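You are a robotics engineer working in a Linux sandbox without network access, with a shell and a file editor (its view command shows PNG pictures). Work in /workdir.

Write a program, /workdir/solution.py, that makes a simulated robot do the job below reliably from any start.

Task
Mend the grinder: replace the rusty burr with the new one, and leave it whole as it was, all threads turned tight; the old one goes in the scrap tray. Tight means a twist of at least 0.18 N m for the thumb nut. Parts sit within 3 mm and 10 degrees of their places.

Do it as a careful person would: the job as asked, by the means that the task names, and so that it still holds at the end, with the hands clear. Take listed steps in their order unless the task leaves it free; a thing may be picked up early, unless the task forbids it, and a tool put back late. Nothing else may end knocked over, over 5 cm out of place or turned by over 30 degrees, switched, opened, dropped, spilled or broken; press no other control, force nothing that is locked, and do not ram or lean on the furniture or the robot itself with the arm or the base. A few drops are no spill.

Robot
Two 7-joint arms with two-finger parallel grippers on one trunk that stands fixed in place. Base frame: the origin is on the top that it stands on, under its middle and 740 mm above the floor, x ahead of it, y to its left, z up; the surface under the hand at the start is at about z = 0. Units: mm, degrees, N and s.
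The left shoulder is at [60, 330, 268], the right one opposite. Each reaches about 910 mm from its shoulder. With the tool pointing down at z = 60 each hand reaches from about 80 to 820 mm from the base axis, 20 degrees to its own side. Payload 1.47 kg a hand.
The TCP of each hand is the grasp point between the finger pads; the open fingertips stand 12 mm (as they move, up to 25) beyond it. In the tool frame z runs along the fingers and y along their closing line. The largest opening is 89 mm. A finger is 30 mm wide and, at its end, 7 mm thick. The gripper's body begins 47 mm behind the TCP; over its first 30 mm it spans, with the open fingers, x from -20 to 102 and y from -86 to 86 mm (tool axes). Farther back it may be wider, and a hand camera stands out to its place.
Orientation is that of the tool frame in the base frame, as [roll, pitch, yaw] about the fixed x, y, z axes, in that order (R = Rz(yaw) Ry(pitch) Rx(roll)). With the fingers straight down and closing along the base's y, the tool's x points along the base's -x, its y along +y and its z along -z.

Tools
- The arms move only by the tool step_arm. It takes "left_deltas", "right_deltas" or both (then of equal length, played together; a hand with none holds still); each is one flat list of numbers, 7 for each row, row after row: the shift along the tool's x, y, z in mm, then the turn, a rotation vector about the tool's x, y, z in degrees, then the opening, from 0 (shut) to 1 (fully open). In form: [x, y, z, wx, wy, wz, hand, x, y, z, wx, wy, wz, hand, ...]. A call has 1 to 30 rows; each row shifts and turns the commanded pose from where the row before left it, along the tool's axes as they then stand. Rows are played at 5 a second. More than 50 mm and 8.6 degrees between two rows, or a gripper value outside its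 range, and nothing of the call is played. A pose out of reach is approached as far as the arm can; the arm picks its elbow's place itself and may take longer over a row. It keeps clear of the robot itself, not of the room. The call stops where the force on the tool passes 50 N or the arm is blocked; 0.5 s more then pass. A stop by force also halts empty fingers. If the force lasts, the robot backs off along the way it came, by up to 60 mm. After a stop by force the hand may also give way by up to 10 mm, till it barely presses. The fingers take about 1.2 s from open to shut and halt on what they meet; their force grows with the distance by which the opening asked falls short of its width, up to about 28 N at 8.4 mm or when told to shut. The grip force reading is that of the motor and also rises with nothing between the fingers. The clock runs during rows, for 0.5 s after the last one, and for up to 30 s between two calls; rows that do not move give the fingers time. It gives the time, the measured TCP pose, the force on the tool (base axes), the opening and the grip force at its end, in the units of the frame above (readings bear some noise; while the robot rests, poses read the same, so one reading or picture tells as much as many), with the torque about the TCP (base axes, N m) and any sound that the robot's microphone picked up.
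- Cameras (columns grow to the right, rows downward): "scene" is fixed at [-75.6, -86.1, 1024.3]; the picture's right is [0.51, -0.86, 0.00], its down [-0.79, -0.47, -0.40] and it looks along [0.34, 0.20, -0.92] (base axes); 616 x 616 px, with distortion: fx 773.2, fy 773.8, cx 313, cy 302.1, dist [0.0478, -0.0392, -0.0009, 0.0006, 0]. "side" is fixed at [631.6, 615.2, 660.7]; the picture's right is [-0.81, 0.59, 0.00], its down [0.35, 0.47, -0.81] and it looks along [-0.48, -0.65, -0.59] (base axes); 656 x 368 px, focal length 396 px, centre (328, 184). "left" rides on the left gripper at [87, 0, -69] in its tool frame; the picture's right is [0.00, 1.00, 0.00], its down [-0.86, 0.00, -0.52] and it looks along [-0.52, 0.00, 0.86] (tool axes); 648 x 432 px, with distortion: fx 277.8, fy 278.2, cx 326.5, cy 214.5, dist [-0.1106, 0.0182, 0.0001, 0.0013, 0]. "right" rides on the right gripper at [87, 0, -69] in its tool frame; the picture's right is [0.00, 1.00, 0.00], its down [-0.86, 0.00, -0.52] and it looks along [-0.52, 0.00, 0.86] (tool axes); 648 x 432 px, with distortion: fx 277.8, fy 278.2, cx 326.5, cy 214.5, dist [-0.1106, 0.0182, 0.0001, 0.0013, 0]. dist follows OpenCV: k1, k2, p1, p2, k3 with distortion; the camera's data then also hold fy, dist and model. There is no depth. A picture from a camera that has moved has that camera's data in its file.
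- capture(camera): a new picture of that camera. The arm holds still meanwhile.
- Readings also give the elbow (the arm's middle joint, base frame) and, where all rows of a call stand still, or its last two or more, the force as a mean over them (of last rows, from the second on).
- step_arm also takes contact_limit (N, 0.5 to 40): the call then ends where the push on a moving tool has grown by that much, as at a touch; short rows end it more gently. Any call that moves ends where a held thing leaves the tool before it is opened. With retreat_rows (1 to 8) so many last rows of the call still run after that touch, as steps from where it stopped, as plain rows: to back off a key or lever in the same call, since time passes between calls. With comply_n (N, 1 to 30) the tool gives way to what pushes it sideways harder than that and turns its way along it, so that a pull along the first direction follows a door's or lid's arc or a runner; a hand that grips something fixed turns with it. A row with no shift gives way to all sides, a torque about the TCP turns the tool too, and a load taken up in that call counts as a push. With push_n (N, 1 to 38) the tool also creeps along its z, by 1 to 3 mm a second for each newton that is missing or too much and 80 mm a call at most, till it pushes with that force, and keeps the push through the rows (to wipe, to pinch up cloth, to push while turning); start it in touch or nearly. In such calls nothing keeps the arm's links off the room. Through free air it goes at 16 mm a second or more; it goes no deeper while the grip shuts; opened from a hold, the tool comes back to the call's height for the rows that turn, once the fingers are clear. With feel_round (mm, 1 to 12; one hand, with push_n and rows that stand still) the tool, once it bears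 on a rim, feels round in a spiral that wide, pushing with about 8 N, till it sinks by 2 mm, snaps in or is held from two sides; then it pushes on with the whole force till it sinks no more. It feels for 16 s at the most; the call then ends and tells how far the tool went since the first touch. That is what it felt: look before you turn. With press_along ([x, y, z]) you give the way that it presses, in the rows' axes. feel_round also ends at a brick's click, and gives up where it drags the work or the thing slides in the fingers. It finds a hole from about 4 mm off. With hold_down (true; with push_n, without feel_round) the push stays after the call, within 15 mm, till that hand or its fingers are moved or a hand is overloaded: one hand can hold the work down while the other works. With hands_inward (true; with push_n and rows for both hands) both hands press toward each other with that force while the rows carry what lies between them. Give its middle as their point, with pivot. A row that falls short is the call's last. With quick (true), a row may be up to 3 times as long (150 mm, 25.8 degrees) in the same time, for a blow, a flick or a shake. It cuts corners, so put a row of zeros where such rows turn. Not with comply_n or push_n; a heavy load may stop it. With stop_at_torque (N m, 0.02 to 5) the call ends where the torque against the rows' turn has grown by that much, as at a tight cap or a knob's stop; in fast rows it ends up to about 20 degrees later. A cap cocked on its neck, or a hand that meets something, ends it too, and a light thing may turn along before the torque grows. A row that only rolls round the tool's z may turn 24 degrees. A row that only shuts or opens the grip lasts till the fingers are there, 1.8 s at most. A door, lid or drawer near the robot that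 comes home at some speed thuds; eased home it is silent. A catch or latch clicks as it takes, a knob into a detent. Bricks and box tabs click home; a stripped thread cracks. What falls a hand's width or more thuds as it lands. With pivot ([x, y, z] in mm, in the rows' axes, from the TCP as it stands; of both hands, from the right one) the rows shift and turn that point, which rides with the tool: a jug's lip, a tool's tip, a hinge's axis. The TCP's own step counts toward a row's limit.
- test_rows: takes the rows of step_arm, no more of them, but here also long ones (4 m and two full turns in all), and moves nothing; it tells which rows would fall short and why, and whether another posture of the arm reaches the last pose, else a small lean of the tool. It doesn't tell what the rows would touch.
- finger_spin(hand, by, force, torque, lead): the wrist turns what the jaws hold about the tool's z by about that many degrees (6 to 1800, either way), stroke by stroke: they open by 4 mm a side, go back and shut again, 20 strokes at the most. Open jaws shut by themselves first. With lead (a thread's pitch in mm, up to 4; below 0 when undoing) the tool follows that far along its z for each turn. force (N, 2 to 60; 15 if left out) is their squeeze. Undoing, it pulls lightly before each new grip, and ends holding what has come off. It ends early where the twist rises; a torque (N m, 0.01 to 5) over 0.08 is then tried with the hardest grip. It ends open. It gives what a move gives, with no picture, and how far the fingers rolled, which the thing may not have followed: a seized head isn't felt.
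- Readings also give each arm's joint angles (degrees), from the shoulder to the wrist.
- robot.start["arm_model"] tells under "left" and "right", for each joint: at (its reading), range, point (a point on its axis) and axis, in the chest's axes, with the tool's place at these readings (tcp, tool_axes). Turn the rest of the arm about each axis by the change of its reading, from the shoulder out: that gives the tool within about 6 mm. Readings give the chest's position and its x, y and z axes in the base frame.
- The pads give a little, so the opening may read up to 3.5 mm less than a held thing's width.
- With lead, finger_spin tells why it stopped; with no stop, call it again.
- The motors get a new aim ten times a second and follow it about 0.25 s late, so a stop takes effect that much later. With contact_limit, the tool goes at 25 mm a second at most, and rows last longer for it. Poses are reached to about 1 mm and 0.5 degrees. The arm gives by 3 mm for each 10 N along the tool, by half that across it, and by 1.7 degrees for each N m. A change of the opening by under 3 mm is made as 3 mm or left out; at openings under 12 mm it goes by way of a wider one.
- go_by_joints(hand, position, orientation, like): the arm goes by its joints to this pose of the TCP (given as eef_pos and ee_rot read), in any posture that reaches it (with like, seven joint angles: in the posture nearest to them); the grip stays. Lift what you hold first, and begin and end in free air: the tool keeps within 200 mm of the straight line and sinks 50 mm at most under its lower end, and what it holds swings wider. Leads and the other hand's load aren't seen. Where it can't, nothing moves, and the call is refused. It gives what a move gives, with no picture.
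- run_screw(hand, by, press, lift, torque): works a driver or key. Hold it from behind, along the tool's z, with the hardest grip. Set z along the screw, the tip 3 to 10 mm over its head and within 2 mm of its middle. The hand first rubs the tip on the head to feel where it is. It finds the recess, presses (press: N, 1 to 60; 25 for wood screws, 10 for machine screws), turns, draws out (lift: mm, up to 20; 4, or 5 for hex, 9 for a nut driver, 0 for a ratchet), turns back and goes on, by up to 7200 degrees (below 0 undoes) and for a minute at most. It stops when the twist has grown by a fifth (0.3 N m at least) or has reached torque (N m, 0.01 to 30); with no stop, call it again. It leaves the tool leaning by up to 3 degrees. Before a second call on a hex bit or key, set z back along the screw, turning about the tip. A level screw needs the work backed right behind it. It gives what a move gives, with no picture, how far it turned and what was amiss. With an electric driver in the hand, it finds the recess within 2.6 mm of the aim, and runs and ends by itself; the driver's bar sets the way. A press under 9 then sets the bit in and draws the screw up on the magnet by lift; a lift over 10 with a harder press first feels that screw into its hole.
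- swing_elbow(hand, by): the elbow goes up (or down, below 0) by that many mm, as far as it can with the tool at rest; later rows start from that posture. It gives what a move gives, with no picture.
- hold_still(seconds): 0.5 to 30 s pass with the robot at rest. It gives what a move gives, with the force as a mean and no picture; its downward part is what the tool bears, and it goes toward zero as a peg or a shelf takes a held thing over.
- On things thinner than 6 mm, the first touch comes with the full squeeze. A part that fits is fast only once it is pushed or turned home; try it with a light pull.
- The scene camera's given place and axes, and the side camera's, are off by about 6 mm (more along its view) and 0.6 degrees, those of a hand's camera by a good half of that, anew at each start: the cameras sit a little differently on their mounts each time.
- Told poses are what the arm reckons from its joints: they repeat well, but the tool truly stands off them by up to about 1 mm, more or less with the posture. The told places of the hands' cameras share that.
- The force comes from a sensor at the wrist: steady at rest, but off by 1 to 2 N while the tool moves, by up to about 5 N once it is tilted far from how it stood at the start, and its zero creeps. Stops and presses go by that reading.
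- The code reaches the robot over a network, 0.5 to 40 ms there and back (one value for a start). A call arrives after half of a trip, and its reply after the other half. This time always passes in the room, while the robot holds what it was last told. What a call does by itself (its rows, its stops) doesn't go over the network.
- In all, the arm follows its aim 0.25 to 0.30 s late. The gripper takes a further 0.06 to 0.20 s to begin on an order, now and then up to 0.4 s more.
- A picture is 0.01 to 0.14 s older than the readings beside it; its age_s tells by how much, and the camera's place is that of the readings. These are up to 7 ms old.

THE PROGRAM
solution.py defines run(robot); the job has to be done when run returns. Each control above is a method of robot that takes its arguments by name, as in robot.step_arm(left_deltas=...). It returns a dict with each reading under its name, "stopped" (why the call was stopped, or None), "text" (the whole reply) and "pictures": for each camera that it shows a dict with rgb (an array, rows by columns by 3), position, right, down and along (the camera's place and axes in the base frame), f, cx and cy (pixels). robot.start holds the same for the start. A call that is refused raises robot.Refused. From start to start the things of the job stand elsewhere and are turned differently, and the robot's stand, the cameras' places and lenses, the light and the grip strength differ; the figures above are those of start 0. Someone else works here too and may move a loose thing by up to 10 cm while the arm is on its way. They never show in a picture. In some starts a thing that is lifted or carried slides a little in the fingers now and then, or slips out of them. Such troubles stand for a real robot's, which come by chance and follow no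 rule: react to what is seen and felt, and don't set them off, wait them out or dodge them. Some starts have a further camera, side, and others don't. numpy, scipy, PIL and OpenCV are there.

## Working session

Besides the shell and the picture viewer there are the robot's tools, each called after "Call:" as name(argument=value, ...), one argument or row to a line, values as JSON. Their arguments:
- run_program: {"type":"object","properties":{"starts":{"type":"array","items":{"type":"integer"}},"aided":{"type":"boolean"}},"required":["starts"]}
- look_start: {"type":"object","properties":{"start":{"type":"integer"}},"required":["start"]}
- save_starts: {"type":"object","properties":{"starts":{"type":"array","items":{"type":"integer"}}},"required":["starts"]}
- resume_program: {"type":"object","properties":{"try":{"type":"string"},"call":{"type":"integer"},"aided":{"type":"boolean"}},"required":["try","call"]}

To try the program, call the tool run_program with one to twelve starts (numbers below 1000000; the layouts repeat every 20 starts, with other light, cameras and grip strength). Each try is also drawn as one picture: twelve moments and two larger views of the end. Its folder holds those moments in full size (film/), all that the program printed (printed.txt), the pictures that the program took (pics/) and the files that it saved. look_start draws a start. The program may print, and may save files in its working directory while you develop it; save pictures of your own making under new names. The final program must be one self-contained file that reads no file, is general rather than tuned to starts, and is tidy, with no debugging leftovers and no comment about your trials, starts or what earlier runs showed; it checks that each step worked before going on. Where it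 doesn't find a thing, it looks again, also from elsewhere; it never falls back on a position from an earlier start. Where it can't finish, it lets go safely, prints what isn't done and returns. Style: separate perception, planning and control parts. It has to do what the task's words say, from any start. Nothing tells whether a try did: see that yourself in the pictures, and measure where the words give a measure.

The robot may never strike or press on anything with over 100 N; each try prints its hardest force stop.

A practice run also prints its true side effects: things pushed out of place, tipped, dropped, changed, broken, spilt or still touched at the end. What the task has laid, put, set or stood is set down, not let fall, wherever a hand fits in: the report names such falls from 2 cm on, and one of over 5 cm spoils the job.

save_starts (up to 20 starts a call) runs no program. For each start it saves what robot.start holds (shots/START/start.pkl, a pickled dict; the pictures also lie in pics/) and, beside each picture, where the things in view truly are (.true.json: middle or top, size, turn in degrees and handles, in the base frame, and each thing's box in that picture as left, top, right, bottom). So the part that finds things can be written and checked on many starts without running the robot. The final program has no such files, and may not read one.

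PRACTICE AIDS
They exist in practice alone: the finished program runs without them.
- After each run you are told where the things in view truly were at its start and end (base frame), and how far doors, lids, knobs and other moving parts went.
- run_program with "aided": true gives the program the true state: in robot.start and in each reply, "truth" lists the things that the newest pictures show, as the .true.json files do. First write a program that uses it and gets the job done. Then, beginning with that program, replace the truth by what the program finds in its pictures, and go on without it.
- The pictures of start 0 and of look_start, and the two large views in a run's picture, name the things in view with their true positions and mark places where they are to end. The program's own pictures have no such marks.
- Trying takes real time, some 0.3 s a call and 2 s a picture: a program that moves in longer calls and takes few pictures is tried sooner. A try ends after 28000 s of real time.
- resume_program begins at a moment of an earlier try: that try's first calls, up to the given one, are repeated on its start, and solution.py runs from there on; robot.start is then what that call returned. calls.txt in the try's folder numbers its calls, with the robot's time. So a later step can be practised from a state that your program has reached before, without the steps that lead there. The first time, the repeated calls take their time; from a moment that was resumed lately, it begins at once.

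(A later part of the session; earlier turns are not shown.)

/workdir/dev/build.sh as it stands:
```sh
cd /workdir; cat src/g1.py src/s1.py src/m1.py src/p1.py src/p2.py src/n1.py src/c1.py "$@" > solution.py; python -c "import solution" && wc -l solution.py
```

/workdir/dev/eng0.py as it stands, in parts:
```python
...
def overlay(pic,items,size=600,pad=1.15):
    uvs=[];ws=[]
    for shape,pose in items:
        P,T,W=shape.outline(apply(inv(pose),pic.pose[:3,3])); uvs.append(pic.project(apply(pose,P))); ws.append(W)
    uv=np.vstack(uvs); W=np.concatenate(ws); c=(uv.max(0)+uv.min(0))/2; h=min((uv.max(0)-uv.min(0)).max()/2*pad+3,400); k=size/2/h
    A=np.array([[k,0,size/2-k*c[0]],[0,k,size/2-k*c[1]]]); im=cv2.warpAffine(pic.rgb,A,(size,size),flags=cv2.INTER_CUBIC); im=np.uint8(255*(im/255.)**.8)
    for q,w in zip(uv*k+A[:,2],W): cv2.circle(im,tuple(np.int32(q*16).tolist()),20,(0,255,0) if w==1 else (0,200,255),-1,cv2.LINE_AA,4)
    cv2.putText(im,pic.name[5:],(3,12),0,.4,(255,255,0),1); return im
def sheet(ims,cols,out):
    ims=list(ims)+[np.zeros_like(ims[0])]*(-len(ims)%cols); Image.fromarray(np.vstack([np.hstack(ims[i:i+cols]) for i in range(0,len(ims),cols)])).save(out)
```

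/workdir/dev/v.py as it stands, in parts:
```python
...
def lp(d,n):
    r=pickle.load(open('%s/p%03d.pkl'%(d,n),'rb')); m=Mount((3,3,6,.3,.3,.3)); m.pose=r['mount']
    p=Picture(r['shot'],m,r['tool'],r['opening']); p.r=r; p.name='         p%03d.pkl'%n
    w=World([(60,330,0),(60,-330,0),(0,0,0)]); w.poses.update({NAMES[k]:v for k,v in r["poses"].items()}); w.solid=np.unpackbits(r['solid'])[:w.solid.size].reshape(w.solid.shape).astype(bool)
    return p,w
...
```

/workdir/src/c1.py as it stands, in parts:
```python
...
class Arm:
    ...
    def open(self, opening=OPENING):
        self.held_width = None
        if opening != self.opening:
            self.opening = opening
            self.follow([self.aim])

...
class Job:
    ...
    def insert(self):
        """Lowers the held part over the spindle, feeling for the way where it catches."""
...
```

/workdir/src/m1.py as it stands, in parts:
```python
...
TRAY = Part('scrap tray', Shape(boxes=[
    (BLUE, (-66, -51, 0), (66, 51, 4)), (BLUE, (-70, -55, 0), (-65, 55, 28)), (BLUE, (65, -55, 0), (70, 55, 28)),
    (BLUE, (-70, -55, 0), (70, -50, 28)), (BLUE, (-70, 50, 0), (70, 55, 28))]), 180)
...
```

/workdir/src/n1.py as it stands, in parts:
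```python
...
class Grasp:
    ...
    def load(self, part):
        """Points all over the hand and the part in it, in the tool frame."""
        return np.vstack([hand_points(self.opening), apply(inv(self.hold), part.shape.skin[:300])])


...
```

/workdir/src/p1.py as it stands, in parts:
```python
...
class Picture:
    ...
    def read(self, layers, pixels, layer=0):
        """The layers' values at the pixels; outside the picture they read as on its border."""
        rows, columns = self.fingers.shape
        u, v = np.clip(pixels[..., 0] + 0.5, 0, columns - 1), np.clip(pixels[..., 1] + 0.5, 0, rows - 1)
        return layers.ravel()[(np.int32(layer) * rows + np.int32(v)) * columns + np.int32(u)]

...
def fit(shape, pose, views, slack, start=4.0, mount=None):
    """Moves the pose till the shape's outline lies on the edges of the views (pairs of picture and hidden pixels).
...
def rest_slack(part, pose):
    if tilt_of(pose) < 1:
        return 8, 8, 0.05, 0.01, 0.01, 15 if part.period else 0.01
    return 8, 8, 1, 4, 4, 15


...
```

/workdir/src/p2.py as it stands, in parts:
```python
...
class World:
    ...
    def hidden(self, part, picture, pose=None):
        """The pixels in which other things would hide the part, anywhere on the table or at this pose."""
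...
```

```bash
cd /workdir; cat dev/slips.py; ls runs | awk -F_ '{print $1}' | sort | uniq -c | tail -20; cat dev/s2.sh; cat dev/v.py; cat dev/probe.py
```

```text
import glob,re,sys
for f in sorted(glob.glob('/workdir/runs/*/log.txt')):
    if f.split('/')[3][:3]<sys.argv[1]: continue
    L=[l for l in open(f) if 'test:' not in l]; last=None; seen=-9
    for i,l in enumerate(L):
        if ' pick ' in l and '-> True' in l: last=i
        if 'slipped' in l and last is not None and float(l.split()[0])!=seen:
            seen=float(l.split()[0]); p0=[x for x in L[:last] if re.match(r' *[\d.]+ +f\d',x)][-1]; p1=[x for x in L[:i] if re.match(r' *[\d.]+ +f\d',x)][-1]
            g=lambda x:re.search(r'\[([-\d. ]+) y[-\d]+ l(\d+)',x).groups()
            nxt=[re.search(r'-> \((.*)\)',x).group(1) for x in L[i:] if ('examine' in x or 'sighting_on' in x) and '->' in x][:2]
            print(f.split('/')[3],re.search(r'pick (\w+)',L[last]).group(1),l.split()[1],'dt%.1f'%(seen-float(L[last].split()[0])),g(p0),'->',g(p1)[0],nxt)
      1 014
      1 015
      1 016
      4 017
      2 018
      1 019
      2 020
      4 021
      1 022
      6 023
      1 024
      2 025
      8 026
     10 027
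     12 032
      8 033
      4 034
      1 035
      1 036
      8 037
# s2.sh RUN t0 t1 : main events and stopped moves
awk -v a=${2:-0} -v b=${3:-99999} '$1+0>=a && $1+0<=b' /workdir/runs/$1*/log.txt | grep -v "test:\|picture\|follow_moves\|reconcile\| sightings\|way_out.*-> ()\|on_thread\|tighten.*False\|free_hand\|go_by_joints.*None\|lower.*->\|set_down.*RAISED\|find .*-> None" | awk '!/^ *[0-9.]+    f/ || (/stopped/ && !/asked|as mu/)' | awk '!/ confirm / || /None/ || ENVIRON["C"]' | sed 's/ cpu[0-9.]*//; s/-0\.0/0/g; s/\.[0-9]\([] ]\)/\1/g; s/  */ /g' | cut -c1-${W:-170}
# view dumped pictures with the believed poses: python dev/v.py RUNDIR n1 n2 ...
import sys; sys.path.insert(0,'/workdir/dev')
from lib import *
NAMES={p.name:p for p in (NUT,CRANK,LID,OLD_BURR,NEW_BURR,TRAY,BODY,LEAFLET,MAST)}
def lp(d,n):
    r=pickle.load(open('%s/p%03d.pkl'%(d,n),'rb')); m=Mount((3,3,6,.3,.3,.3)); m.pose=r['mount']
    p=Picture(r['shot'],m,r['tool'],r['opening']); p.r=r; p.name='         p%03d.pkl'%n
    w=World([(60,330,0),(60,-330,0),(0,0,0)]); w.poses.update({NAMES[k]:v for k,v in r["poses"].items()}); w.solid=np.unpackbits(r['solid'])[:w.solid.size].reshape(w.solid.shape).astype(bool)
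    return p,w
def draw(p,w):
    im=np.uint8(255*(p.rgb/255.)**.8).copy()
    for part,pose in w.things():
        P,T,W=part.shape.outline(apply(inv(pose),p.eye))
        for q in p.project(apply(pose,P)):
            if abs(q).max()<2000: cv2.circle(im,tuple(np.int32(q*16).tolist()),8,(0,255,0),-1,cv2.LINE_AA,4)
    cv2.putText(im,p.name[9:13],(3,14),0,.5,(255,255,0),1)
    return cv2.resize(im,(648,432)) if im.shape[:2]!=(432,648) else im
if __name__=='__main__':
    d=glob.glob('/workdir/runs/'+sys.argv[1]+'*')[0]
    sheet([draw(*lp(d,int(n))) for n in sys.argv[2:]],2,'/tmp/v.png')
def mapim(w,scale=1.0):
    h=w.heights(2.5); im=cv2.applyColorMap(np.uint8(np.clip(h/320,0,1)**.5*255),cv2.COLORMAP_TURBO)[...,::-1].copy(); im[h==0]=255
    im=np.ascontiguousarray(im[::-1,::-1])
    for x in range(0,800,100): cv2.line(im,(0,im.shape[0]-int((x+100)/2.5)),(8,im.shape[0]-int((x+100)/2.5)),(0,0,0),1)
    for y in range(-600,700,100): cv2.line(im,(im.shape[1]-int((y+700)/2.5),0),(im.shape[1]-int((y+700)/2.5),16 if y==0 else 8),(0,0,0),1)
    return cv2.resize(im,(648,432),interpolation=cv2.INTER_NEAREST)
def MAIN(j):
    out=[]
    for arm,idle in ((j.arm,j.idle),(j.idle,j.arm)):
        print(idle.side,idle.go_aside(True),j.robot.last[idle.side+'_joint angles'],j.robot.last[idle.side+'_elbow'])
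        print(arm.side,arm.go_aside(False),j.robot.last[arm.side+'_joint angles'],j.robot.last[arm.side+'_elbow'])
        arm.open(); st=arm.stance
        arm.follow(next(st.tracks(arm.aim,st.aloft(400,20)))[1:] and [shifted(p,400*UP) for p in next(st.tracks(arm.aim,st.aloft(400,20)))[1:]])
        print(j.robot.last[arm.side+'_joint angles'])
        pts=list(product((50,90,130,170,220),(-140,-70,0,70,140,210,280))) if arm.side=='right' else [(60+r*math.cos(b),330+r*math.sin(b)) for r in (110,140,170,200) for b in (-1.3,-0.5)]
        for x,y in pts:
            for tw in range(-150,151,50):
                g=st.twisted(np.array([x,y,65.]),tw); tr=next(st.tracks(arm.aim,g)); n=len(tr)
                path=[shifted(p,UP*(400-150*k/n)) for k,p in enumerate(tr)][1:]+[g]
                stride=math.ceil(len(path)/30)
                t=j.robot.r.test_rows(**arm.rows(path[::-stride][::-1]))['text']
                out.append((arm.side,x,y,tw,g,len(path[::-stride]),t))
        arm.follow([shifted(p,400*UP) for p in next(st.tracks(arm.aim,st.aloft(400,0)))[1:]])
    pickle.dump(out,open('probe.pkl','wb'))
```

```bash
cd /workdir; sed -i "s/re.search(r'-> \\\\((.\*)\\\\)',x).group(1)/x.split('->')[1].strip()[:50]/" dev/slips.py; sed -n 10p dev/slips.py; python dev/slips.py 020 2>&1 | cut -c1-230
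```

```text
            nxt=[x.split('->')[1].strip()[:50] for x in L[i:] if ('examine' in x or 'sighting_on' in x) and '->' in x][:2]
025_start21 thumb lower dt102.5 ('169.7 120.0 190.7', '0') -> 289.7 119.5 85.3 ['True cpu1.7', 'True cpu2.7']
025_start21 lid carry dt1.5 ('308.4 240.2 45.7', '0') -> 307.8 240.2 202.8 ['True cpu2.7', '(0.68 [168.3 119.6 114.5 y-90 t1]) cpu0.3']
026_start22 thumb carry dt1.8 ('338.8 153.4 27.2', '0') -> 313.6 185.4 187.1 ['True cpu1.7']
026_start23 new carry dt1.7 ('346.7 -2.7 68.0', '0') -> 305.6 72.8 220.3 ['(0.07 [272.0 120.2 71.8 y-90 t2]) cpu0.5', 'True cpu2.2']
026_start25 thumb carry dt21.7 ('157.2 32.0 26.0', '0') -> 256.0 217.6 221.5 []
026_start27 thumb lower dt100.7 ('269.8 69.1 190.5', '0') -> 149.9 9.8 39.1 ['True cpu1.9', '(0.63 [269.3 69.5 113.9 y-90 t0]) cpu0.4']
026_start29 thumb carry dt100.0 ('270.5 118.8 190.4', '0') -> 212.2 54.7 224.9 ['True cpu1.8', 'True cpu1.8']
026_start29 new carry dt1.3 ('407.3 38.4 60.8', '8') -> 406.8 38.1 132.9 ['True cpu1.8']
027_start25 thumb carry dt132.4 ('219.3 269.8 190.7', '0') -> 257.9 243.3 221.2 ['(0.72 [219.3 269.1 167.8 y-90 t0]) cpu0.2', 'True cpu2.1']
027_start25 rusty carry dt7.4 ('219.2 270.0 134.8', '0') -> 266.8 121.6 144.8 ['True cpu2.1', 'True cpu2.0']
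027_start25 new carry dt1.9 ('219.0 144.4 68.3', '0') -> 220.2 211.4 221.3 ['(0.17 [218.5 270.3 90.6 y-90 t2]) cpu0.4', 'True cpu2.1']
027_start29 thumb carry dt104.7 ('269.3 119.1 190.4', '0') -> 168.8 -20.5 143.2 ['True cpu2.0', '(0.65 [270.3 118.4 113.6 y-90 t0]) cpu0.4']
027_start29 thumb carry dt2.6 ('207.5 -39.3 29.6', '2') -> 205.4 -37.4 143.9 ['True cpu1.9', 'True cpu1.9']
027_start29 thumb carry dt1.5 ('208.2 -41.0 29.9', '3') -> 205.1 -39.1 116.2 ['True cpu1.9', 'True cpu1.9']
027_start29 thumb carry dt1.7 ('431.2 35.8 29.8', '28') -> 430.6 33.6 104.9 ['True cpu1.9']
027_start33 thumb carry dt94.2 ('218.7 69.5 191.1', '0') -> 339.5 -50.4 99.7 ['True cpu1.9', 'False cpu1.8']
032_start152 crank carry dt2.1 ('430.8 144.3 27.4', '0') -> 363.1 120.9 172.4 ['(0.73 [472.5 140.9 11.3 y-133 t78]) cpu3.4', '(0.52 [271.3 69.2 150.4 y-90 t1]) cpu0.5']
035_start202 lid carry dt2.7 ('109.9 -45.7 46.4', '8') -> 119.6 25.8 117.7 ['(0.77 [113.4 -4.9 0.0 y-153 t0]) cpu3.5', '(0.70 [109.0 -9.4 0.0 y-130 t0]) cpu3.3']
035_start202 lid carry dt2.5 ('113.6 -5.2 46.0', '0') -> 112.0 -5.4 284.2 ['(0.70 [109.0 -9.4 0.0 y-130 t0]) cpu3.3', '(0.70 [109.1 -9.3 0.0 y-130 t0]) cpu3.5']
037_start118 rusty lower dt6.6 ('339.1 -124.5 38.8', '1') -> 377.1 -343.4 47.5 ['(0.59 [351.6 -362.1 21.6 y118 t78]) cpu10.2', '(0.61 [355.1 -360.1 20.9 y110 t87]) cpu10.8']
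```

```bash
cd /workdir; ls runs/037_start101 | head -30; grep -n "J \[" runs/037_start101/log.txt | awk 'NR%25==0' | sed 's/.*\(^[0-9]*\)/\1/' | cut -c1-170 | sed 's/err.* J/J/' | tail -40; tail -5 runs/037_start101/calls.txt | cut -c1-200; cat runs/037_start101/printed.txt | cut -c1-200
```

```text
calls.txt
film
film.png
log.txt
p001.pkl
p002.pkl
p003.pkl
p004.pkl
p005.pkl
p006.pkl
p007.pkl
p008.pkl
p009.pkl
p010.pkl
p011.pkl
p012.pkl
p013.pkl
p014.pkl
p015.pkl
p016.pkl
p017.pkl
p018.pkl
p019.pkl
p020.pkl
p021.pkl
p022.pkl
p023.pkl
p024.pkl
p025.pkl
p026.pkl
53:  86.2    f1  [170.4 120.3 192.1 y16 l0] J [30.  2. 47.]  true-believed [-0.8 -0.4  0. ] tilt 0 yaw 91.0 cra
82: 122.3    f1  [169.0 120.3 195.8 y16 l0] J [36.  1. 41.]  true-believed [ 0.6 -0.5 -0.7] tilt 0 yaw -178.0 crank
110: 160.7    f1  [169.6 121.2 197.3 y107 l0] J [40.  1. 37.]  true-believed [ 0.6 -1.6 -0.2] tilt 0 yaw -86.0 crank [1
166: 208.7    f14  [373.1 72.3 137.5 y132 l0] J [42. 14. 11.]  
240: 289.1    f4 {'contact_limit': 5} [225.3 -185.8 86.9 y150 l0] J [ 35. -41.   8.]  true-believed [ 0.2 -0.3 -0.6]
289: 329.6    f1  [308.2 181.8 45.5 y-180 l0] J [46. 34. 21.]  
368: 409.4    f1  [368.5 234.1 77.1 y135 l0] J [48. 44. 18.]  
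413: 473.7    f4  [274.8 -72.2 63.7 y-105 l60] J [ 34.  42. -16.]  
470: 512.9    f10  [170.2 121.3 212.7 y-135 l0] J [116.  50. -76.]  true-believed [-1.9 -1.1 -0.6] tilt 0 yaw 33.0 
611: 558.2    f7 {'contact_limit': 6} [169.4 120.3 195.5 y-45 l0] J [114.  44. -65.]  
719: 600.4    f1  [169.9 120.6 240.5 y-135 l0] J [118.  56. -88.]  
821: 637.1    f1  [169.7 121.2 196.6 y-134 l0] J [119.  57. -83.]  true-believed [ 0.5 -0.8  0.6] tilt 0 yaw -142.0 cra
928: 693.3    f1  [168.8 120.3 195.8 y-144 l0] J [119.  61. -88.]  true-believed [ 1.1 -0.4  0.3] tilt 0 yaw -143.0 
1000: 733.6    f8  [170.5 120.6 196.2 y46 l0] J [103.  36. -44.]  true-believed [-0.4 -0.4  0.9] tilt 0 yaw 112.0 
1088: 775.0    f3 {'contact_limit': 4} [169.9 121.0 204.6 y41 l0] J [104.  36. -45.]  true-believed [-0.  -0.1  0.6]
1242: 825.5    f1  [170.5 120.6 194.7 y-133 l0] J [118.  57. -83.]  true-believed [-0.6 -0.6  1.5] tilt 0 yaw -64.
1349: 881.3    f3  [170.5 121.1 196.0 y-144 l1] J [120.  61. -89.]  true-believed [-0.2 -1.   0.2] tilt 0 yaw -67.0 cr
1443: 924.3    f1  [169.2 119.9 226.2 y-45 l1] J [114.  42. -66.]  
1551: 967.7    f1  [169.7 120.3 225.1 y-135 l1] J [119.  58. -88.]  
1659:1009.6    f24  [169.9 120.7 212.9 y-135 l0] J [118.  57. -85.]  true-believed [ 0.1 -0.6  1.2] tilt 0 yaw -54
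1760:1063.7    f1  [169.5 119.8 195.9 y46 l0] J [103.  36. -44.]  true-believed [0.7 0.5 1.2] tilt 0 yaw 128.0 cra
1806:1115.6    f1  [168.7 118.0 259.7 y-129 l1] J [116.  54. -86.]  
1910:1171.8    f1  [170.1 120.2 196.1 y42 l0] J [105.  37. -48.]  true-believed [0.2 0.2 1. ] tilt 0 yaw 132.0 crank [
2005:1209.5    f1 {'contact_limit': 20} [169.5 121.2 212.7 y46 l0] J [102.  35. -42.]  true-believed [0.8 0.2 1.4] t
2159:1269.5    f1  [169.3 120.9 224.4 y45 l1] J [104.  35. -45.]  
2215:1306.5    f1  [169.4 120.5 212.2 y41 l0] J [105.  36. -47.]  true-believed [0.9 0.8 2. ] tilt 0 yaw 132.0 crank
2308:1360.7    f1  [170.2 120.3 195.4 y-134 l0] J [118.  56. -82.]  true-believed [-0.4 -0.4  1.8] tilt 0 yaw 128.
2415:1404.3    f3  [169.6 120.1 196.0 y-144 l0] J [120.  62. -89.]  true-believed [ 0.2 -0.3  0.1] tilt 0 yaw 126.0 cra
2509:1459.1    f6 {'contact_limit': 6} [169.9 120.6 194.8 y-45 l0] J [113.  45. -65.]  
2566:1512.7    f43 {'contact_limit': 4} [169.9 120.3 195.3 y-142 l1] J [119.  61. -88.] stopped in r
2722:1553.2    f0 {'contact_limit': 10} [170.1 120.5 212.3 y46 l1] J [104.  35. -45.]  true-believed [ 1.   0.4 -1.2] tilt 0 yaw 1
2827:1599.2    f8  [169.9 120.5 195.5 y47 l0] J [103.  36. -44.]  true-believed [0.5 0.1 1.7] tilt 0 yaw 128.0 cra
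2922:1653.9    f1  [169.7 119.7 225.7 y-90 l1] J [116.  48. -76.]  
2977:1706.6    f2 {'push_n': 6, 'feel_round': 5} [169.9 120.2 196.0 y41 l0] J [105.  37. -47.]  true-believed [0.6
3070:1741.2    f1  [169.6 120.6 196.2 y-134 l0] J [118.  55. -81.]  true-believed [ 0.7 -0.2  0.9] tilt 0 yaw 129.
3176:1797.9    f5  [169.4 119.7 241.0 y-129 l1] J [118.  57. -89.]  
3282:1841.9    f8  [170.2 121.3 213.3 y42 l0] J [104.  36. -45.]  true-believed [0.3 0.1 1.9] tilt 0 yaw 131.0 crank 
3374:1881.0    f1  [170.1 120.0 196.6 y47 l0] J [103.  36. -44.]  true-believed [-0.2  0.1  0.5] tilt 0 yaw 128.0 
4179 1917.1 s step_arm
4180 1918.1 s step_arm
4181 1918.2 s test_rows
4182 1919.5 s step_arm
4183 1920.3 s step_arm
crank: dropped on purpose
lid: dropped on purpose
lid: dropped on purpose
thumb nut: the arm was stopped (out of reach)
thumb nut: the arm was stopped (out of reach)
thumb nut: the arm was stopped (out of reach)
thumb nut: the arm was stopped (out of reach)
thumb nut: the arm was stopped (out of reach)
thumb nut: dropped on purpose
thumb nut: dropped on purpose
thumb nut: the arm was stopped (out of reach)
thumb nut: the arm was stopped (out of reach)
thumb nut: the arm was stopped (out of reach)
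thumb nut: the arm was stopped (out of reach)
thumb nut: the arm was stopped (out of reach)
thumb nut: the arm was stopped (out of reach)
thumb nut: the arm was stopped (out of reach)
thumb nut: the arm was stopped (out of reach)
thumb nut: the arm was stopped (out of reach)
thumb nut: the arm was stopped (out of reach)
thumb nut: the arm was stopped (out of reach)
thumb nut: the arm was stopped (out of reach)
thumb nut: the arm was stopped (out of reach)
thumb nut: the arm was stopped (out of reach)
thumb nut: the arm was stopped (out of reach)
thumb nut: the arm was stopped (out of reach)
thumb nut: the arm was stopped (out of reach)
thumb nut: the arm was stopped (out of reach)
thumb nut: the arm was stopped (out of reach)
thumb nut: the arm was stopped (out of reach)
thumb nut: the arm was stopped (out of reach)
thumb nut: the arm was stopped (out of reach)
thumb nut: the arm was stopped (out of reach)
Stopped: the thumb nut cannot be brought to its place. Not done: fit the thumb nut.
The hand could not be drawn clear: the arm was stopped (out of reach).
t 1920 real 2693 cpu 122 pics 68 tests 3162
```

```bash
cd /workdir; awk '$2>505 && $2<525' runs/037_start101/calls.txt | grep -v test_rows | head -20; awk '$1+0>470 && $1+0<560' runs/037_start101/log.txt | grep -v "test:" | cut -c1-200 | sed 's/true-bel.*//; s/err.* J/J/' | head -50
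cat > solution.py <<'E'
import numpy as np
def run(robot):
    def show(n,r):
        print(n,r.get('t'),r['right_joint angles'],r['right_elbow'],r['right_eef_pos'],r['right_ee_rot'],r.get('stopped'),'|',r['text'][:300].split('\n')[0] if 'text' in r else '')
    show('start',robot.start)
    r=robot.hold_still(seconds=0.5); show('still',r)
    for by in (300,100,-100,500):
        try:
            r=robot.swing_elbow(hand='right',by=by); show(by,r)
        except robot.Refused as e: print('refused',by,e)
    print(r['text'])
E
```

```text
360 506.1 s step_arm
361 506.9 s step_arm
362 508.9 s step_arm
363 510.1 s step_arm
369 512.9 s step_arm
401 516.1 s step_arm
402 517.3 s step_arm
 470.3    f9 {'contact_limit': 3} [284.2 -34.9 41.3 y-105 l60] J [-3. 48. 22.] stopped in row 7 (right hand): the force on the tool changed by as mu
 470.3 lower aside -> [284.9 -34.1 40.2 y75 t120] cpu0.8
 471.5    f1  [284.2 -34.9 41.2 y-105 l60] J [-3. 48. 22.]  
 473.7    f4  [274.8 -72.2 63.7 y-105 l60] J [ 34.  42. -16.]  
 475.0    f1  [274.9 -72.2 63.6 y-105 l60] J [ 34.  42. -16.]  
 475.0 picture 36
 475.0 confirm crank pic36 [208.4 -23.0 0.0 y-0 t0] -> [209.4 -19.2 -0.0 y-1 t0] 0.65 true-seen [-0.5 -1.   0. ] yaw -1.0 tilt 0
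 475.0 confirm thumb nut pic36 [329.2 66.5 1.0 y0 t0] -> [328.7 62.9 1.0 y0 t0] 0.83 true-seen [ 1.3  0.1 -0.8] yaw 78.0 tilt 0
 475.0 follow_moves pic36 -> False cpu0.2
 475.0 set_down aside -> None cpu1.2
 475.0 plan crank seat [274.8 -71.8 63.8 y75 t120] -> Plan(seat hold[0.0 -0.0 27.0 y0 l0] w22+17 n19) cpu0.2
 480.1    f19  [209.0 -20.2 72.1 y-1 l0] J [ 78.  18. -17.]  
 481.0    f1  [208.9 -20.3 71.9 y-1 l0] J [ 78.  18. -16.]  
 481.0 picture 37
 481.0 confirm crank pic37 [209.4 -19.2 -0.0 y-1 t0] -> [207.3 -20.4 -0.0 y-1 t0] 0.87 true-seen [1.6 0.2 0. ] yaw -1.0 tilt 0
 481.0 confirm rusty burr pic37 [225.8 -185.6 4.0 y-120 t0] -> [221.8 -178.4 4.0 y-122 t0] 0.74 true-seen [ 4.2 -7.6 -0.1] yaw -120.0 tilt 0
 481.0 confirm scrap tray pic37 [222.8 -185.5 -0.0 y90 t0] -> None 0.33 
 481.0 sightings scrap tray pic37 [ 222.8 -185.5   -0. ] 130 True -> ((0.23 [231.1 -196.6 0.0 y176 t0]) (0.19 [217.7 -128.3 -0.0 y90 t0]) (0.18 [239.6 -185.7 0.0 y14 t0])) cpu0.9
 481.0 follow_moves pic37 -> False cpu1.2
 483.3    f1  [207.0 -21.7 56.9 y-1 l0] J [ 81.  20. -20.]  
 484.0    f1  [207.5 -19.9 57.4 y-1 l0] J [ 80.  21. -19.]  
 484.8    f1  [206.5 -20.7 56.8 y-1 l0] J [ 83.  20. -23.]  
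 485.6    f1  [207.7 -20.2 56.8 y-1 l0] J [ 85.  21. -26.]  
 487.4    f6 {'contact_limit': 6} [207.4 -20.5 26.7 y-1 l0] J [ 85.  26. -27.]  
 488.8    f1  [207.4 -20.5 26.7 y-1 l0] J [ 85.  26. -27.]  
 488.8 pick crank Plan(seat hold[0.0 -0.0 27.0 y0 l0] w22+17 n19) -> True cpu1.4
 488.8 way_out crank  [207.3 -20.4 27.0 y179 t180] -> () cpu0.0
 488.8    f0 {'contact_limit': 10} [207.4 -20.5 26.7 y-1 l0] J [ 85.  26. -27.]  
 492.2    f14  [170.5 120.7 212.9 y-90 l0] J [106.  37. -50.]  
 492.2 carry seat -> [169.6 120.7 177.0 y90 t180] cpu0.1
 493.0    f1  [168.7 121.2 213.4 y-90 l0] J [106.  38. -50.]  
 493.8    f1  [169.0 120.8 213.0 y-90 l0] J [106.  37. -50.]  
 494.6    f1  [170.4 119.8 212.6 y-90 l0] J [106.  37. -50.]  
 497.5    f11 {'contact_limit': 5} [170.5 120.6 176.9 y-90 l0] J [106.  38. -49.] stopped in row 11 (right hand): the force on the tool changed b
 498.7    f1  [170.5 120.6 176.8 y-90 l0] J [106.  39. -49.]  
 500.5    f6  [170.5 119.9 249.8 y-90 l0] J [106.  37. -52.]  
 501.5    f1  [170.6 119.9 249.7 y-90 l0] J [105.  37. -52.]  
 501.5 picture 38
 501.5 sighting_on_spindle crank pic38 -> (0.61 [169.4 121.9 149.5 y-89 t3]) cpu0.6
 501.5 insert -> None cpu0.7
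 501.5 plan thumb nut seat [169.6 120.7 249.9 y90 t180] -> Plan(seat hold[0.0 0.0 27.0 y-90 l0] w27+17 n9) cpu0.2
 504.9    f9  [329.5 64.8 72.0 y-90 l0] J [ 81.  48. -43.]  
 504.9 picture 39
 504.9 confirm thumb nut pic39 [329.2 66.5 1.0 y0 t0] -> [328.9 65.3 1.0 y0 t0] 0.87 true-seen [ 1.1 -2.3 -0.8] yaw 78.0 tilt 0
 504.9 follow_moves pic39 -> False cpu0.1
 506.1    f1  [329.1 63.5 57.7 y-90 l0] J [ 81.  49. -43.]  
 506.9    f1  [329.2 65.2 57.3 y-90 l0] J [ 81.  49. -43.]  
 508.9    f7 {'contact_limit': 6} [329.3 65.6 27.8 y-90 l0] J [ 80.  52. -41.]  
 510.1    f1  [329.3 65.6 27.7 y-90 l0] J [ 80.  52. -41.]  
 510.1 pick thumb nut Plan(seat hold[0.0 0.0 27.0 y-90 l0] w27+17 n9) -> True cpu0.4
```

Call:
resume_program(
  try="037_start101",
  call=369,
)

```text
start 101: the program ran to its end; ended at 517 s after 5 calls; force stops 0; side effects: wm nut is still touched; picture: runs/038_start101/film.png
truly, at the start (base frame, mm): new burr middle [200.0, -36.0, 28.0], turned 90.0 degrees; hopper lid middle [170.0, 120.0, 132.0], turned -90.0 degrees; grinder crank middle [170.0, 79.0, 170.0], turned -90.0 degrees; thumb nut middle [170.0, 120.0, 174.0], turned -90.0 degrees; scrap tray top [220.0, -190.0, 4.0], turned -90.0 degrees; grinder leaflet middle [488.0, 35.0, 133.0], turned -100.0 degrees; grounds drawer middle [155.0, 120.0, 24.0], slid to 0.0 (shut 0.0, open 60.0)
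truly, at the end (base frame, mm): new burr middle [170.0, 120.0, 94.0], turned 90.0 degrees; hopper lid middle [169.0, 120.0, 132.0], turned 177.0 degrees; grinder crank middle [170.0, 78.0, 166.0], turned -90.0 degrees; thumb nut middle [168.0, 119.0, 195.0], turned 33.0 degrees; rusty burr middle [226.0, -186.0, 32.0], turned -120.0 degrees; scrap tray top [220.0, -190.0, 4.0], turned -90.0 degrees; grounds drawer middle [155.0, 120.0, 24.0], slid to 0.0 (shut 0.0, open 60.0); grinder leaflet middle [492.0, 34.0, 133.0], turned -101.0 degrees; scrap tray middle [220.0, -190.0, 14.0], turned -90.0 degrees; clay dish middle [560.0, 650.0, 19.0], turned -90.0 degrees
truly, parts that move: grounds drawer slides from 0 (shut) to 60 (open) mm: 0 at the start, 0 to 0 on the way, 0 at the end
start 512.9 [116.1, 50.5, -76.3, 83.1, -130.9, -84.2, 175.3] [3.0, -98.0, 445.0] [170.0, 121.3, 212.9] [-179.8, 0.2, 44.9] None | t: 512.9
still 513.9 [116.1, 50.4, -76.1, 83.1, -131.1, -84.1, 175.2] [3.0, -98.0, 445.0] [169.9, 121.4, 212.7] [-179.8, 0.3, 45.1] None | t: 513.9
300 514.8 [116.1, 50.4, -76.1, 83.1, -131.1, -84.1, 175.1] [3.0, -98.0, 445.0] [169.9, 121.3, 212.7] [-179.8, 0.3, 45.1] None | t: 514.8
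100 515.7 [116.1, 50.4, -76.1, 83.1, -131.1, -84.1, 175.1] [3.0, -98.0, 445.0] [169.9, 121.3, 212.7] [-179.8, 0.3, 45.1] None | t: 515.7
-100 516.7 [118.2, 61.3, -89.8, 85.0, -118.7, -92.5, 167.7] [-15.0, -78.9, 409.0] [170.0, 121.1, 212.9] [180.0, 0.2, 45.0] None | t: 516.7
refused 500 500 is not a number from -400 to 400
t: 516.7
left_eef_pos: [370.0, 560.0, 400.1]
left_ee_rot: [-179.9, 0.0, 36.6]
left_wrist_force: [-0.1, -0.2, 0.5]
left_ft_torque: [0.03, -0.03, -0.02]
left_grip_width: 88.7
left_gripper_force: 0.2
left_joint angles: [47.4, -40.4, -53.2, 102.9, -32.1, 102.0, 31.1]
left_elbow: [-21.0, 481.2, 512.1]
right_eef_pos: [170.0, 121.1, 212.9]
right_ee_rot: [180.0, 0.2, 45.0]
right_wrist_force: [-0.2, -0.5, -0.6]
right_ft_torque: [0.07, -0.03, 0.0]
right_grip_width: 28.9
right_gripper_force: 28.3
right_joint angles: [118.2, 61.3, -89.8, 85.0, -118.7, -92.5, 167.7]
right_elbow: [-15.0, -78.9, 409.0]
right hand out of reach, approached as far as the arm can: row 1
chest position: [-0.2, 0.1, 268.1]
chest axes: [[1.0, 0.0, 0.0], [0.0, 1.0, 0.0], [0.0, 0.0, 1.0]]
```

```bash
cd /workdir; python - <<'E'
import pickle,glob,re,numpy as np
s=pickle.load(open('shots/0/start.pkl','rb'))
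print(s['arm_model']['right'])
for f in sorted(glob.glob('runs/037*/log.txt')):
    J=[list(map(float,m.group(1).split())) for m in re.finditer(r' J \[([^\]]*)\]',open(f).read())]
    J=np.array([j for j in J if len(j)==3]); print(f,len(J),np.percentile(J,[0,5,50,95,100],axis=0).T.round().tolist())
E
```

```text
{'at': [35.37, -8.68, 1.39, 86.92, 0.18, 101.7, -143.09], 'range': [[-175.0, 175.0], [-116.0, 118.0], [-175.0, 175.0], [-3.0, 181.0], [-175.0, 175.0], [-95.0, 178.0], [-175.0, 175.0]], 'point': [[60.0, -330.0, 0.0], [60.0, -330.0, 0.0], [23.9, -355.6, 289.7], [65.5, -324.5, 297.6], [321.2, -132.9, 443.2], [321.2, -132.9, 443.2], [382.2, -87.4, 346.3]], 'axis': [[0.0, 0.0, 1.0], [-0.5788, 0.8155, 0.0], [-0.1231, -0.0873, 0.9885], [-0.5982, 0.8013, -0.0037], [0.7841, 0.5863, 0.2037], [-0.5987, 0.8009, -0.0007], [0.0012, 0.0, -1.0]], 'slides': [False, False, False, False, False, False, False], 'tcp': [382.4, -87.4, 196.5], 'tool_axes': [[-1.0, 0.0023, -0.0012], [0.0023, 1.0, 0.0], [0.0012, 0.0, -1.0]]}
runs/037_start100/log.txt 271 [[-133.0, -80.0, 5.0, 34.0, 42.0], [-65.0, -53.0, 8.0, 47.0, 83.0], [-12.0, 2.0, 51.0, 132.0, 144.0]]
runs/037_start101/log.txt 972 [[-26.0, 33.0, 107.0, 119.0, 120.0], [-50.0, 1.0, 38.0, 61.0, 62.0], [-90.0, -88.0, -51.0, 42.0, 62.0]]
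runs/037_start102/log.txt 368 [[-26.0, 18.0, 52.0, 74.0, 76.0], [-23.0, 2.0, 32.0, 40.0, 48.0], [-9.0, 1.0, 30.0, 49.0, 68.0]]
runs/037_start103/log.txt 184 [[-106.0, -28.0, 15.0, 41.0, 58.0], [-53.0, -16.0, 8.0, 28.0, 38.0], [-10.0, 1.0, 32.0, 67.0, 127.0]]
runs/037_start104/log.txt 370 [[-26.0, 6.0, 39.0, 69.0, 135.0], [-42.0, -18.0, 14.0, 33.0, 71.0], [-78.0, -8.0, 29.0, 70.0, 73.0]]
runs/037_start107/log.txt 380 [[-97.0, -48.0, 25.0, 56.0, 147.0], [-87.0, -35.0, -1.0, 49.0, 88.0], [-110.0, -39.0, 33.0, 108.0, 138.0]]
runs/037_start118/log.txt 435 [[-50.0, -34.0, 25.0, 80.0, 127.0], [-77.0, -61.0, -17.0, 16.0, 35.0], [-117.0, -89.0, 8.0, 77.0, 82.0]]
runs/037_start147/log.txt 523 [[-107.0, -56.0, 19.0, 59.0, 116.0], [-90.0, -42.0, -1.0, 40.0, 71.0], [-135.0, 2.0, 43.0, 122.0, 144.0]]
```

```bash
cd /workdir; cat runs/037_start147/printed.txt | cut -c1-220 | head -20; grep -n "force on the tool" runs/037_start147/log.txt | grep -v "as mu" | head -5 | cut -c1-250; ls runs/037_start147/film
```

```text
thumb nut: dropped on purpose
crank: dropped on purpose
rusty burr: dropped on purpose
lid: dropped on purpose
lid: it is not where it was
lid: it is not where it was
lid: it did not stay where it was set down
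lid: dropped on purpose
lid: it did not stay where it was set down
thumb nut: the arm was stopped (out of reach)
thumb nut: dropped on purpose
thumb nut: the arm was stopped (stopped in row 1 (left hand): the force on the tool passed its limit at 50 N (the readings are from after the stop); the commanded pose is now the measured one)
thumb nut: the arm was stopped (stopped in row 1 (left hand): the force on the tool passed its limit at 62 N (the readings are from after the stop); the commanded pose is now the measured one)
thumb nut: the arm was stopped (stopped in row 20 (left hand): the force on the tool passed its limit at 50 N (the readings are from after the stop); the commanded pose is now the measured one)
thumb nut: the arm was stopped (stopped in row 20 (left hand): the force on the tool passed its limit at 50 N (the readings are from after the stop); the commanded pose is now the measured one)
thumb nut: the arm was stopped (stopped in row 20 (left hand): the force on the tool passed its limit at 50 N (the readings are from after the stop); the commanded pose is now the measured one)
thumb nut: the arm was stopped (stopped in row 20 (left hand): the force on the tool passed its limit at 50 N (the readings are from after the stop); the commanded pose is now the measured one)
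thumb nut: the arm was stopped (stopped in row 20 (left hand): the force on the tool passed its limit at 50 N (the readings are from after the stop); the commanded pose is now the measured one)
thumb nut: the arm was stopped (stopped in row 20 (left hand): the force on the tool passed its limit at 50 N (the readings are from after the stop); the commanded pose is now the measured one)
thumb nut: the arm was stopped (stopped in row 20 (left hand): the force on the tool passed its limit at 50 N (the readings are from after the stop); the commanded pose is now the measured one)
871: 992.8    f1  [249.1 -47.9 75.1 y60 l17] err [ -1.5 -11.4  17.7] F [-0.5 -0.7 -0.1] Tz -0.02 w 48.0 J [25. 18. 46.] stopped in row 1 (left hand): the force on the tool passed its limit a 
872: 992.8 pick thumb nut Plan(aside hold[-8.6 -3.7 -7.4 y143 l147] w31+17 ROUGH n20) RAISED Mishap('the arm was stopped (stopped in row 1 (left hand): the force on the tool passed its limit at 50 N (the readings are from after the stop); the command
900:1021.1    f1  [246.6 -47.3 77.7 y55 l17] err [ -1.3 -12.3  18.9] F [-1.3 -1.8 -0.2] Tz -0.02 w 48.0 J [23. 16. 48.] stopped in row 1 (left hand): the force on the tool passed its limit a 
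901:1021.1 pick thumb nut Plan(aside hold[-7.4 -4.2 -7.9 y146 l150] w31+17 ROUGH n20) RAISED Mishap('the arm was stopped (stopped in row 1 (left hand): the force on the tool passed its limit at 62 N (the readings are from after the stop); the command
923:1045.3    f20  [248.9 -36.9 88.9 y60 l14] err [ 1.4  1.4 15.3] F [-0.7 -1.3  1.7] Tz 0.01 w 44.2 J [19. 12. 50.] stopped in row 20 (left hand): the force on the tool passed its limit  
00_0s.png
01_68s.png
02_114s.png
03_187s.png
04_295s.png
05_431s.png
06_561s.png
07_735s.png
08_915s.png
09_1092s.png
10_1354s.png
11_1607s.png
```

```bash
cd /workdir; bash dev/s2.sh 037_start147 880 1050 | head -50; awk '$1+0>985 && $1+0<1000' runs/037_start147/log.txt | grep picture
```

```text
 880 HEARD ['heard: thud']
 881 DROPPED thumb nut aside 4 of 14
 881 lower aside RAISED Mishap('dropped on purpose')
 900 examine thumb nut [247 -28 13 y32 t89] -> (0.35 [253 -22 17 y137 t152])
 943 examine thumb nut [269 70 115 y-90 t0] -> (0.13 [306 65 141 y-178 t101])
 943 plan thumb nut seat [269 70 216 y162 t180] -> None
 958 park -> True
 958 plan thumb nut seat [370 -560 400 y-37 t180] -> None
 963 park -> True
 967 swap_arms -> None
 982 calibrate -> (pic109 pic110 pic111)
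 982 plan thumb nut aside [269 70 250 y-1 t180] -> Plan(aside hold[-8 -3 -7 y143 l147] w31+17 ROUGH n20)
 992 f1 [249 -47 75 y60 l17] err [ -1 -11 17] F [-0 -0 -0] Tz 02 w 48 J [25. 18. 46.] stopped in row 1 (left hand): the force on the tool passed its limit a 
 992 pick thumb nut Plan(aside hold[-8 -3 -7 y143 l147] w31+17 ROUGH n20) RAISED Mishap('the arm was stopped (stopped in row 1 (left hand): the force on the tool passed i
1008 examine thumb nut [254 -20 18 y109 t152] -> (0.76 [253 -22 19 y147 t153])
1008 plan thumb nut aside [256 -25 234 y-11 t180] -> Plan(aside hold[-7 -4 -7 y146 l150] w31+17 ROUGH n20)
1021 f1 [246 -47 77 y55 l17] err [ -1 -12 18] F [-1 -1 -0] Tz 02 w 48 J [23. 16. 48.] stopped in row 1 (left hand): the force on the tool passed its limit a 
1021 pick thumb nut Plan(aside hold[-7 -4 -7 y146 l150] w31+17 ROUGH n20) RAISED Mishap('the arm was stopped (stopped in row 1 (left hand): the force on the tool passed i
1037 examine thumb nut [253 -22 18 y134 t153] -> (0.75 [253 -22 19 y150 t154])
1037 plan thumb nut aside [256 -24 234 y-11 t180] -> Plan(aside hold[-7 -5 -7 y155 l150] w31+17 ROUGH n20)
1045 f20 [248 -36 88 y60 l14] err [ 1 1 15] F [-0 -1 1] Tz 0.01 w 44 J [19. 12. 50.] stopped in row 20 (left hand): the force on the tool passed its limit 
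1045 pick thumb nut Plan(aside hold[-7 -5 -7 y155 l150] w31+17 ROUGH n20) RAISED Mishap('the arm was stopped (stopped in row 20 (left hand): the force on the tool passed 
 991.5 picture 113
 997.5 picture 114
 998.9 picture 115
```

View /workdir/runs/037_start147/film/09_1092s.png

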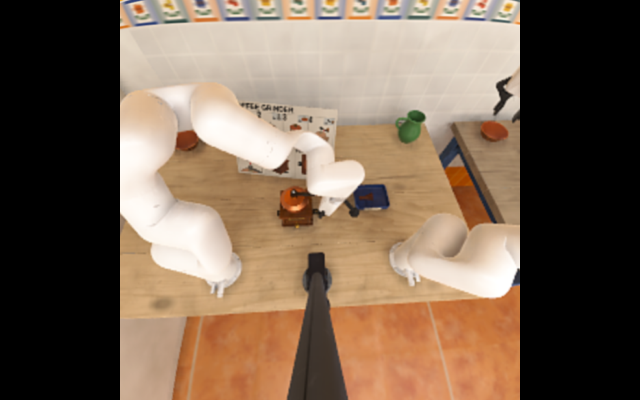

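```bash
cd /workdir; bash dev/build.sh dev/tail.py; grep -h "confirm scrap" runs/037_start1{01,02,04,07,18}/log.txt | cut -c1-130 | awk 'NR%3==0' | head -40; grep "confirm rusty" runs/037_start102/log.txt | cut -c1-100; cat dev/lib.py
```

```text
1913 solution.py
 285.5 confirm scrap tray pic17 [222.8 -185.5 -0.0 y90 t0] -> [218.1 -185.2 -0.0 y90 t0] 0.42 
 452.5 confirm scrap tray pic34 [222.8 -185.5 -0.0 y90 t0] -> None 0.21 
 220.9 confirm scrap tray pic10 [268.8 -38.2 -0.0 y90 t0] -> None 0.27 
 279.4 confirm scrap tray pic14 [268.8 -38.2 -0.0 y90 t0] -> [269.1 -38.6 -0.0 y90 t0] 0.45 
 477.6 confirm scrap tray pic40 [268.7 -37.2 -0.0 y90 t0] -> [271.4 -36.6 -0.0 y90 t0] 0.57 
 724.5 confirm scrap tray pic51 [268.7 -37.2 -0.0 y90 t0] -> [269.2 -37.3 -0.0 y90 t0] 0.56 
 191.1 confirm scrap tray pic10 [268.6 -132.7 -0.0 y90 t0] -> None 0.28 
 326.2 confirm scrap tray pic27 [268.6 -132.7 -0.0 y90 t0] -> None 0.34 
 381.7 confirm scrap tray pic31 [268.6 -132.7 -0.0 y90 t0] -> None 0.27 
 660.3 confirm scrap tray pic68 [277.1 -141.4 -0.0 y90 t0] -> None 0.21 
 227.8 confirm scrap tray pic11 [320.7 -232.6 0.0 y90 t0] -> None 0.26 
 367.1 confirm scrap tray pic29 [321.6 -232.2 0.0 y90 t0] -> None 0.25 
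 446.4 confirm scrap tray pic35 [321.6 -232.2 0.0 y90 t0] -> None 0.23 
 846.1 confirm scrap tray pic66 [335.9 -240.8 -0.0 y89 t0] -> [330.6 -239.7 -0.0 y87 t0] 0.44 
 386.5 confirm scrap tray pic36 [324.1 -75.6 -0.0 y63 t0] -> None 0.33 
 925.8 confirm scrap tray pic122 [324.1 -75.6 -0.0 y63 t0] -> None 0.03 
 279.4 confirm rusty burr pic14 [268.8 -38.2 4.0 y-120 t0] -> [271.1 -38.1 4.0 y-120 t0] 0.83 true-s
 368.1 confirm rusty burr pic25 [271.1 -38.1 4.0 y-120 t0] -> [261.4 -32.6 4.0 y160 t0] 0.47 true-se
 437.9 confirm rusty burr pic33 [271.1 -38.1 4.0 y-120 t0] -> [272.5 -34.2 4.0 y-120 t0] 0.52 true-s
 477.6 confirm rusty burr pic40 [270.7 -35.6 4.0 y-121 t0] -> [269.8 -34.2 4.0 y-119 t0] 0.84 true-s
 506.3 confirm rusty burr pic41 [270.7 -35.6 4.0 y-121 t0] -> [277.1 -37.3 4.0 y-120 t0] 0.80 true-s
 563.3 confirm rusty burr pic48 [271.8 -35.5 4.0 y-121 t0] -> [269.3 -35.0 4.0 y-121 t0] 0.36 true-s
 724.5 confirm rusty burr pic51 [271.8 -35.5 4.0 y-121 t0] -> [270.2 -37.7 4.0 y-121 t0] 0.77 true-s
 724.5 confirm rusty burr pic51 [271.8 -35.5 4.0 y-121 t0] -> [270.2 -37.7 4.0 y-121 t0] 0.77 true-s
import os
for _f in os.environ.get('SRC','g1 s1 m1 p1 p2 n1 c1').split(): exec(compile(open('/workdir/src/%s.py'%_f).read(),_f,'exec'))
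import pickle,glob,json,time,sys
from PIL import Image
PARTS={'nut':NUT,'crank':CRANK,'lid':LID,'old':OLD_BURR,'new':NEW_BURR,'tray':TRAY}
N={'nut':'thumb nut','crank':'grinder crank','lid':'hopper lid','old':'rusty burr','new':'new burr','tray':'scrap tray'}
def load(f,mounts=None):
    r=pickle.load(open(f,'rb')); k,p=list(r['pictures'].items())[0]; m=(mounts if mounts is not None else {}).setdefault(k,Mount((3,3,6,.3,.3,.3) if k!='scene' else (5,5,10,.6,.6,.6)))
    h=r.get('hand'); P=Picture(p,m,frame(h[1],h[2]),h[3]) if h and h[0]==k else Picture(p,m); P.rep=r; P.cam=k; P.name=f; return P
def overlay(pic,items,size=300,pad=1.3,text=''):
    uvs=[];ws=[]
    for shape,pose in items:
        P,T,W=shape.outline(apply(inv(pose),pic.eye)); uvs.append(pic.project(apply(pose,P))); ws.append(W)
    uv=np.vstack(uvs); W=np.concatenate(ws); c=(uv.max(0)+uv.min(0))/2; h=min((uv.max(0)-uv.min(0)).max()/2*pad+3,400); k=size/2/h
    A=np.array([[k,0,size/2-k*c[0]],[0,k,size/2-k*c[1]]],float); im=cv2.warpAffine(pic.rgb,A,(size,size),flags=cv2.INTER_CUBIC); im=np.uint8(255*(im/255.)**.8)
    for q,w in zip(uv*k+A[:,2],W): cv2.circle(im,tuple(np.int32(q*16).tolist()),14,(0,255,0) if w==1 else (0,200,255),-1,cv2.LINE_AA,4)
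    cv2.putText(im,getattr(pic,'name','')[9:-4]+' '+text,(3,12),0,.4,(255,255,0),1); return im
def sheet(ims,cols,out):
    ims=list(ims)+[np.zeros_like(ims[0])]*(-len(ims)%cols); Image.fromarray(np.vstack([np.hstack(ims[i:i+cols]) for i in range(0,len(ims),cols)])).save(out)
def true_pose(t,k): R=turn(UP,t['yaw']); return frame(np.array(t['centre'])-R@PARTS[k].shape.middle*[1,1,1],R) if k!='tray' else frame((*t['top'][:2],0),R)
def calib(d):
    M={}; cal=[load(f,M) for f in sorted(glob.glob(d+'/*cal.pkl'))]; G0=frame((*cal[0].rep['all']['thumb nut']['centre'][:2],0),turn(UP,-90)); W=grinder_with((LID,CRANK,NUT))
    V=[(p,p.hidden()) for p in cal]; G=fit(W.shape,shifted(G0,[4,-4,0]),V,(10,10,.01,.01,.01,5),10,cal[0].mount); G=fit(W.shape,G,V,(3,3,.01,.01,.01,2),3,cal[0].mount)
    sc=load(glob.glob(d+'/01_scene.pkl')[0],M); g=fit(W.shape,G,[(sc,sc.hidden())],[.01]*6,14,sc.mount)
    return M,G,G0
```

```bash
cd /workdir; cat > /tmp/a.py <<'E'
import sys; sys.path.insert(0,'/workdir/dev')
from v import *
ims=[]
for r,n in (('102',10),('102',14),('102',40),('104',10),('107',11),('107',66),('101',17),('104',27)):
    p,w=lp('/workdir/runs/037_start'+r,n); t=p.r['truth'].get('scrap tray'); 
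    pose=fit(TRAY.shape,w.poses[TRAY],[(p,w.hidden(TRAY,p,w.poses[TRAY]))],rest_slack(TRAY,w.poses[TRAY]),8)
    print(r,n,t and (t.get('top'),t.get('size'),t['yaw']),pose[:3,3].round(1))
    ims.append(overlay(p,[(TRAY.shape,pose)],380,1.15,r))
sheet(ims,4,'/tmp/v.png')
E
python /tmp/a.py
```

```text
102 10 ([270.0, -40.0, 4.0], [140.0, 110.0, 28.0], -90.0) [272.2 -42.3  -0. ]
102 14 ([270.0, -40.0, 4.0], [140.0, 110.0, 28.0], -90.0) [269.1 -38.6  -0. ]
102 40 ([270.0, -40.0, 4.0], [140.0, 110.0, 28.0], -90.0) [271.4 -36.6  -0. ]
104 10 ([270.0, -140.0, 4.0], [140.0, 110.0, 28.0], -90.0) [ 269.1 -136.9   -0. ]
107 11 ([320.0, -240.0, 4.0], [140.0, 110.0, 28.0], -90.0) [ 325.5 -237.    -0. ]
107 66 ([320.0, -240.0, 4.0], [140.0, 110.0, 28.0], -90.0) [ 330.6 -239.7   -0. ]
101 17 ([220.0, -190.0, 4.0], [140.0, 110.0, 28.0], -90.0) [ 218.1 -185.2   -0. ]
104 27 ([270.0, -140.0, 4.0], [140.0, 110.0, 28.0], -90.0) [ 270.4 -135.3   -0. ]
```

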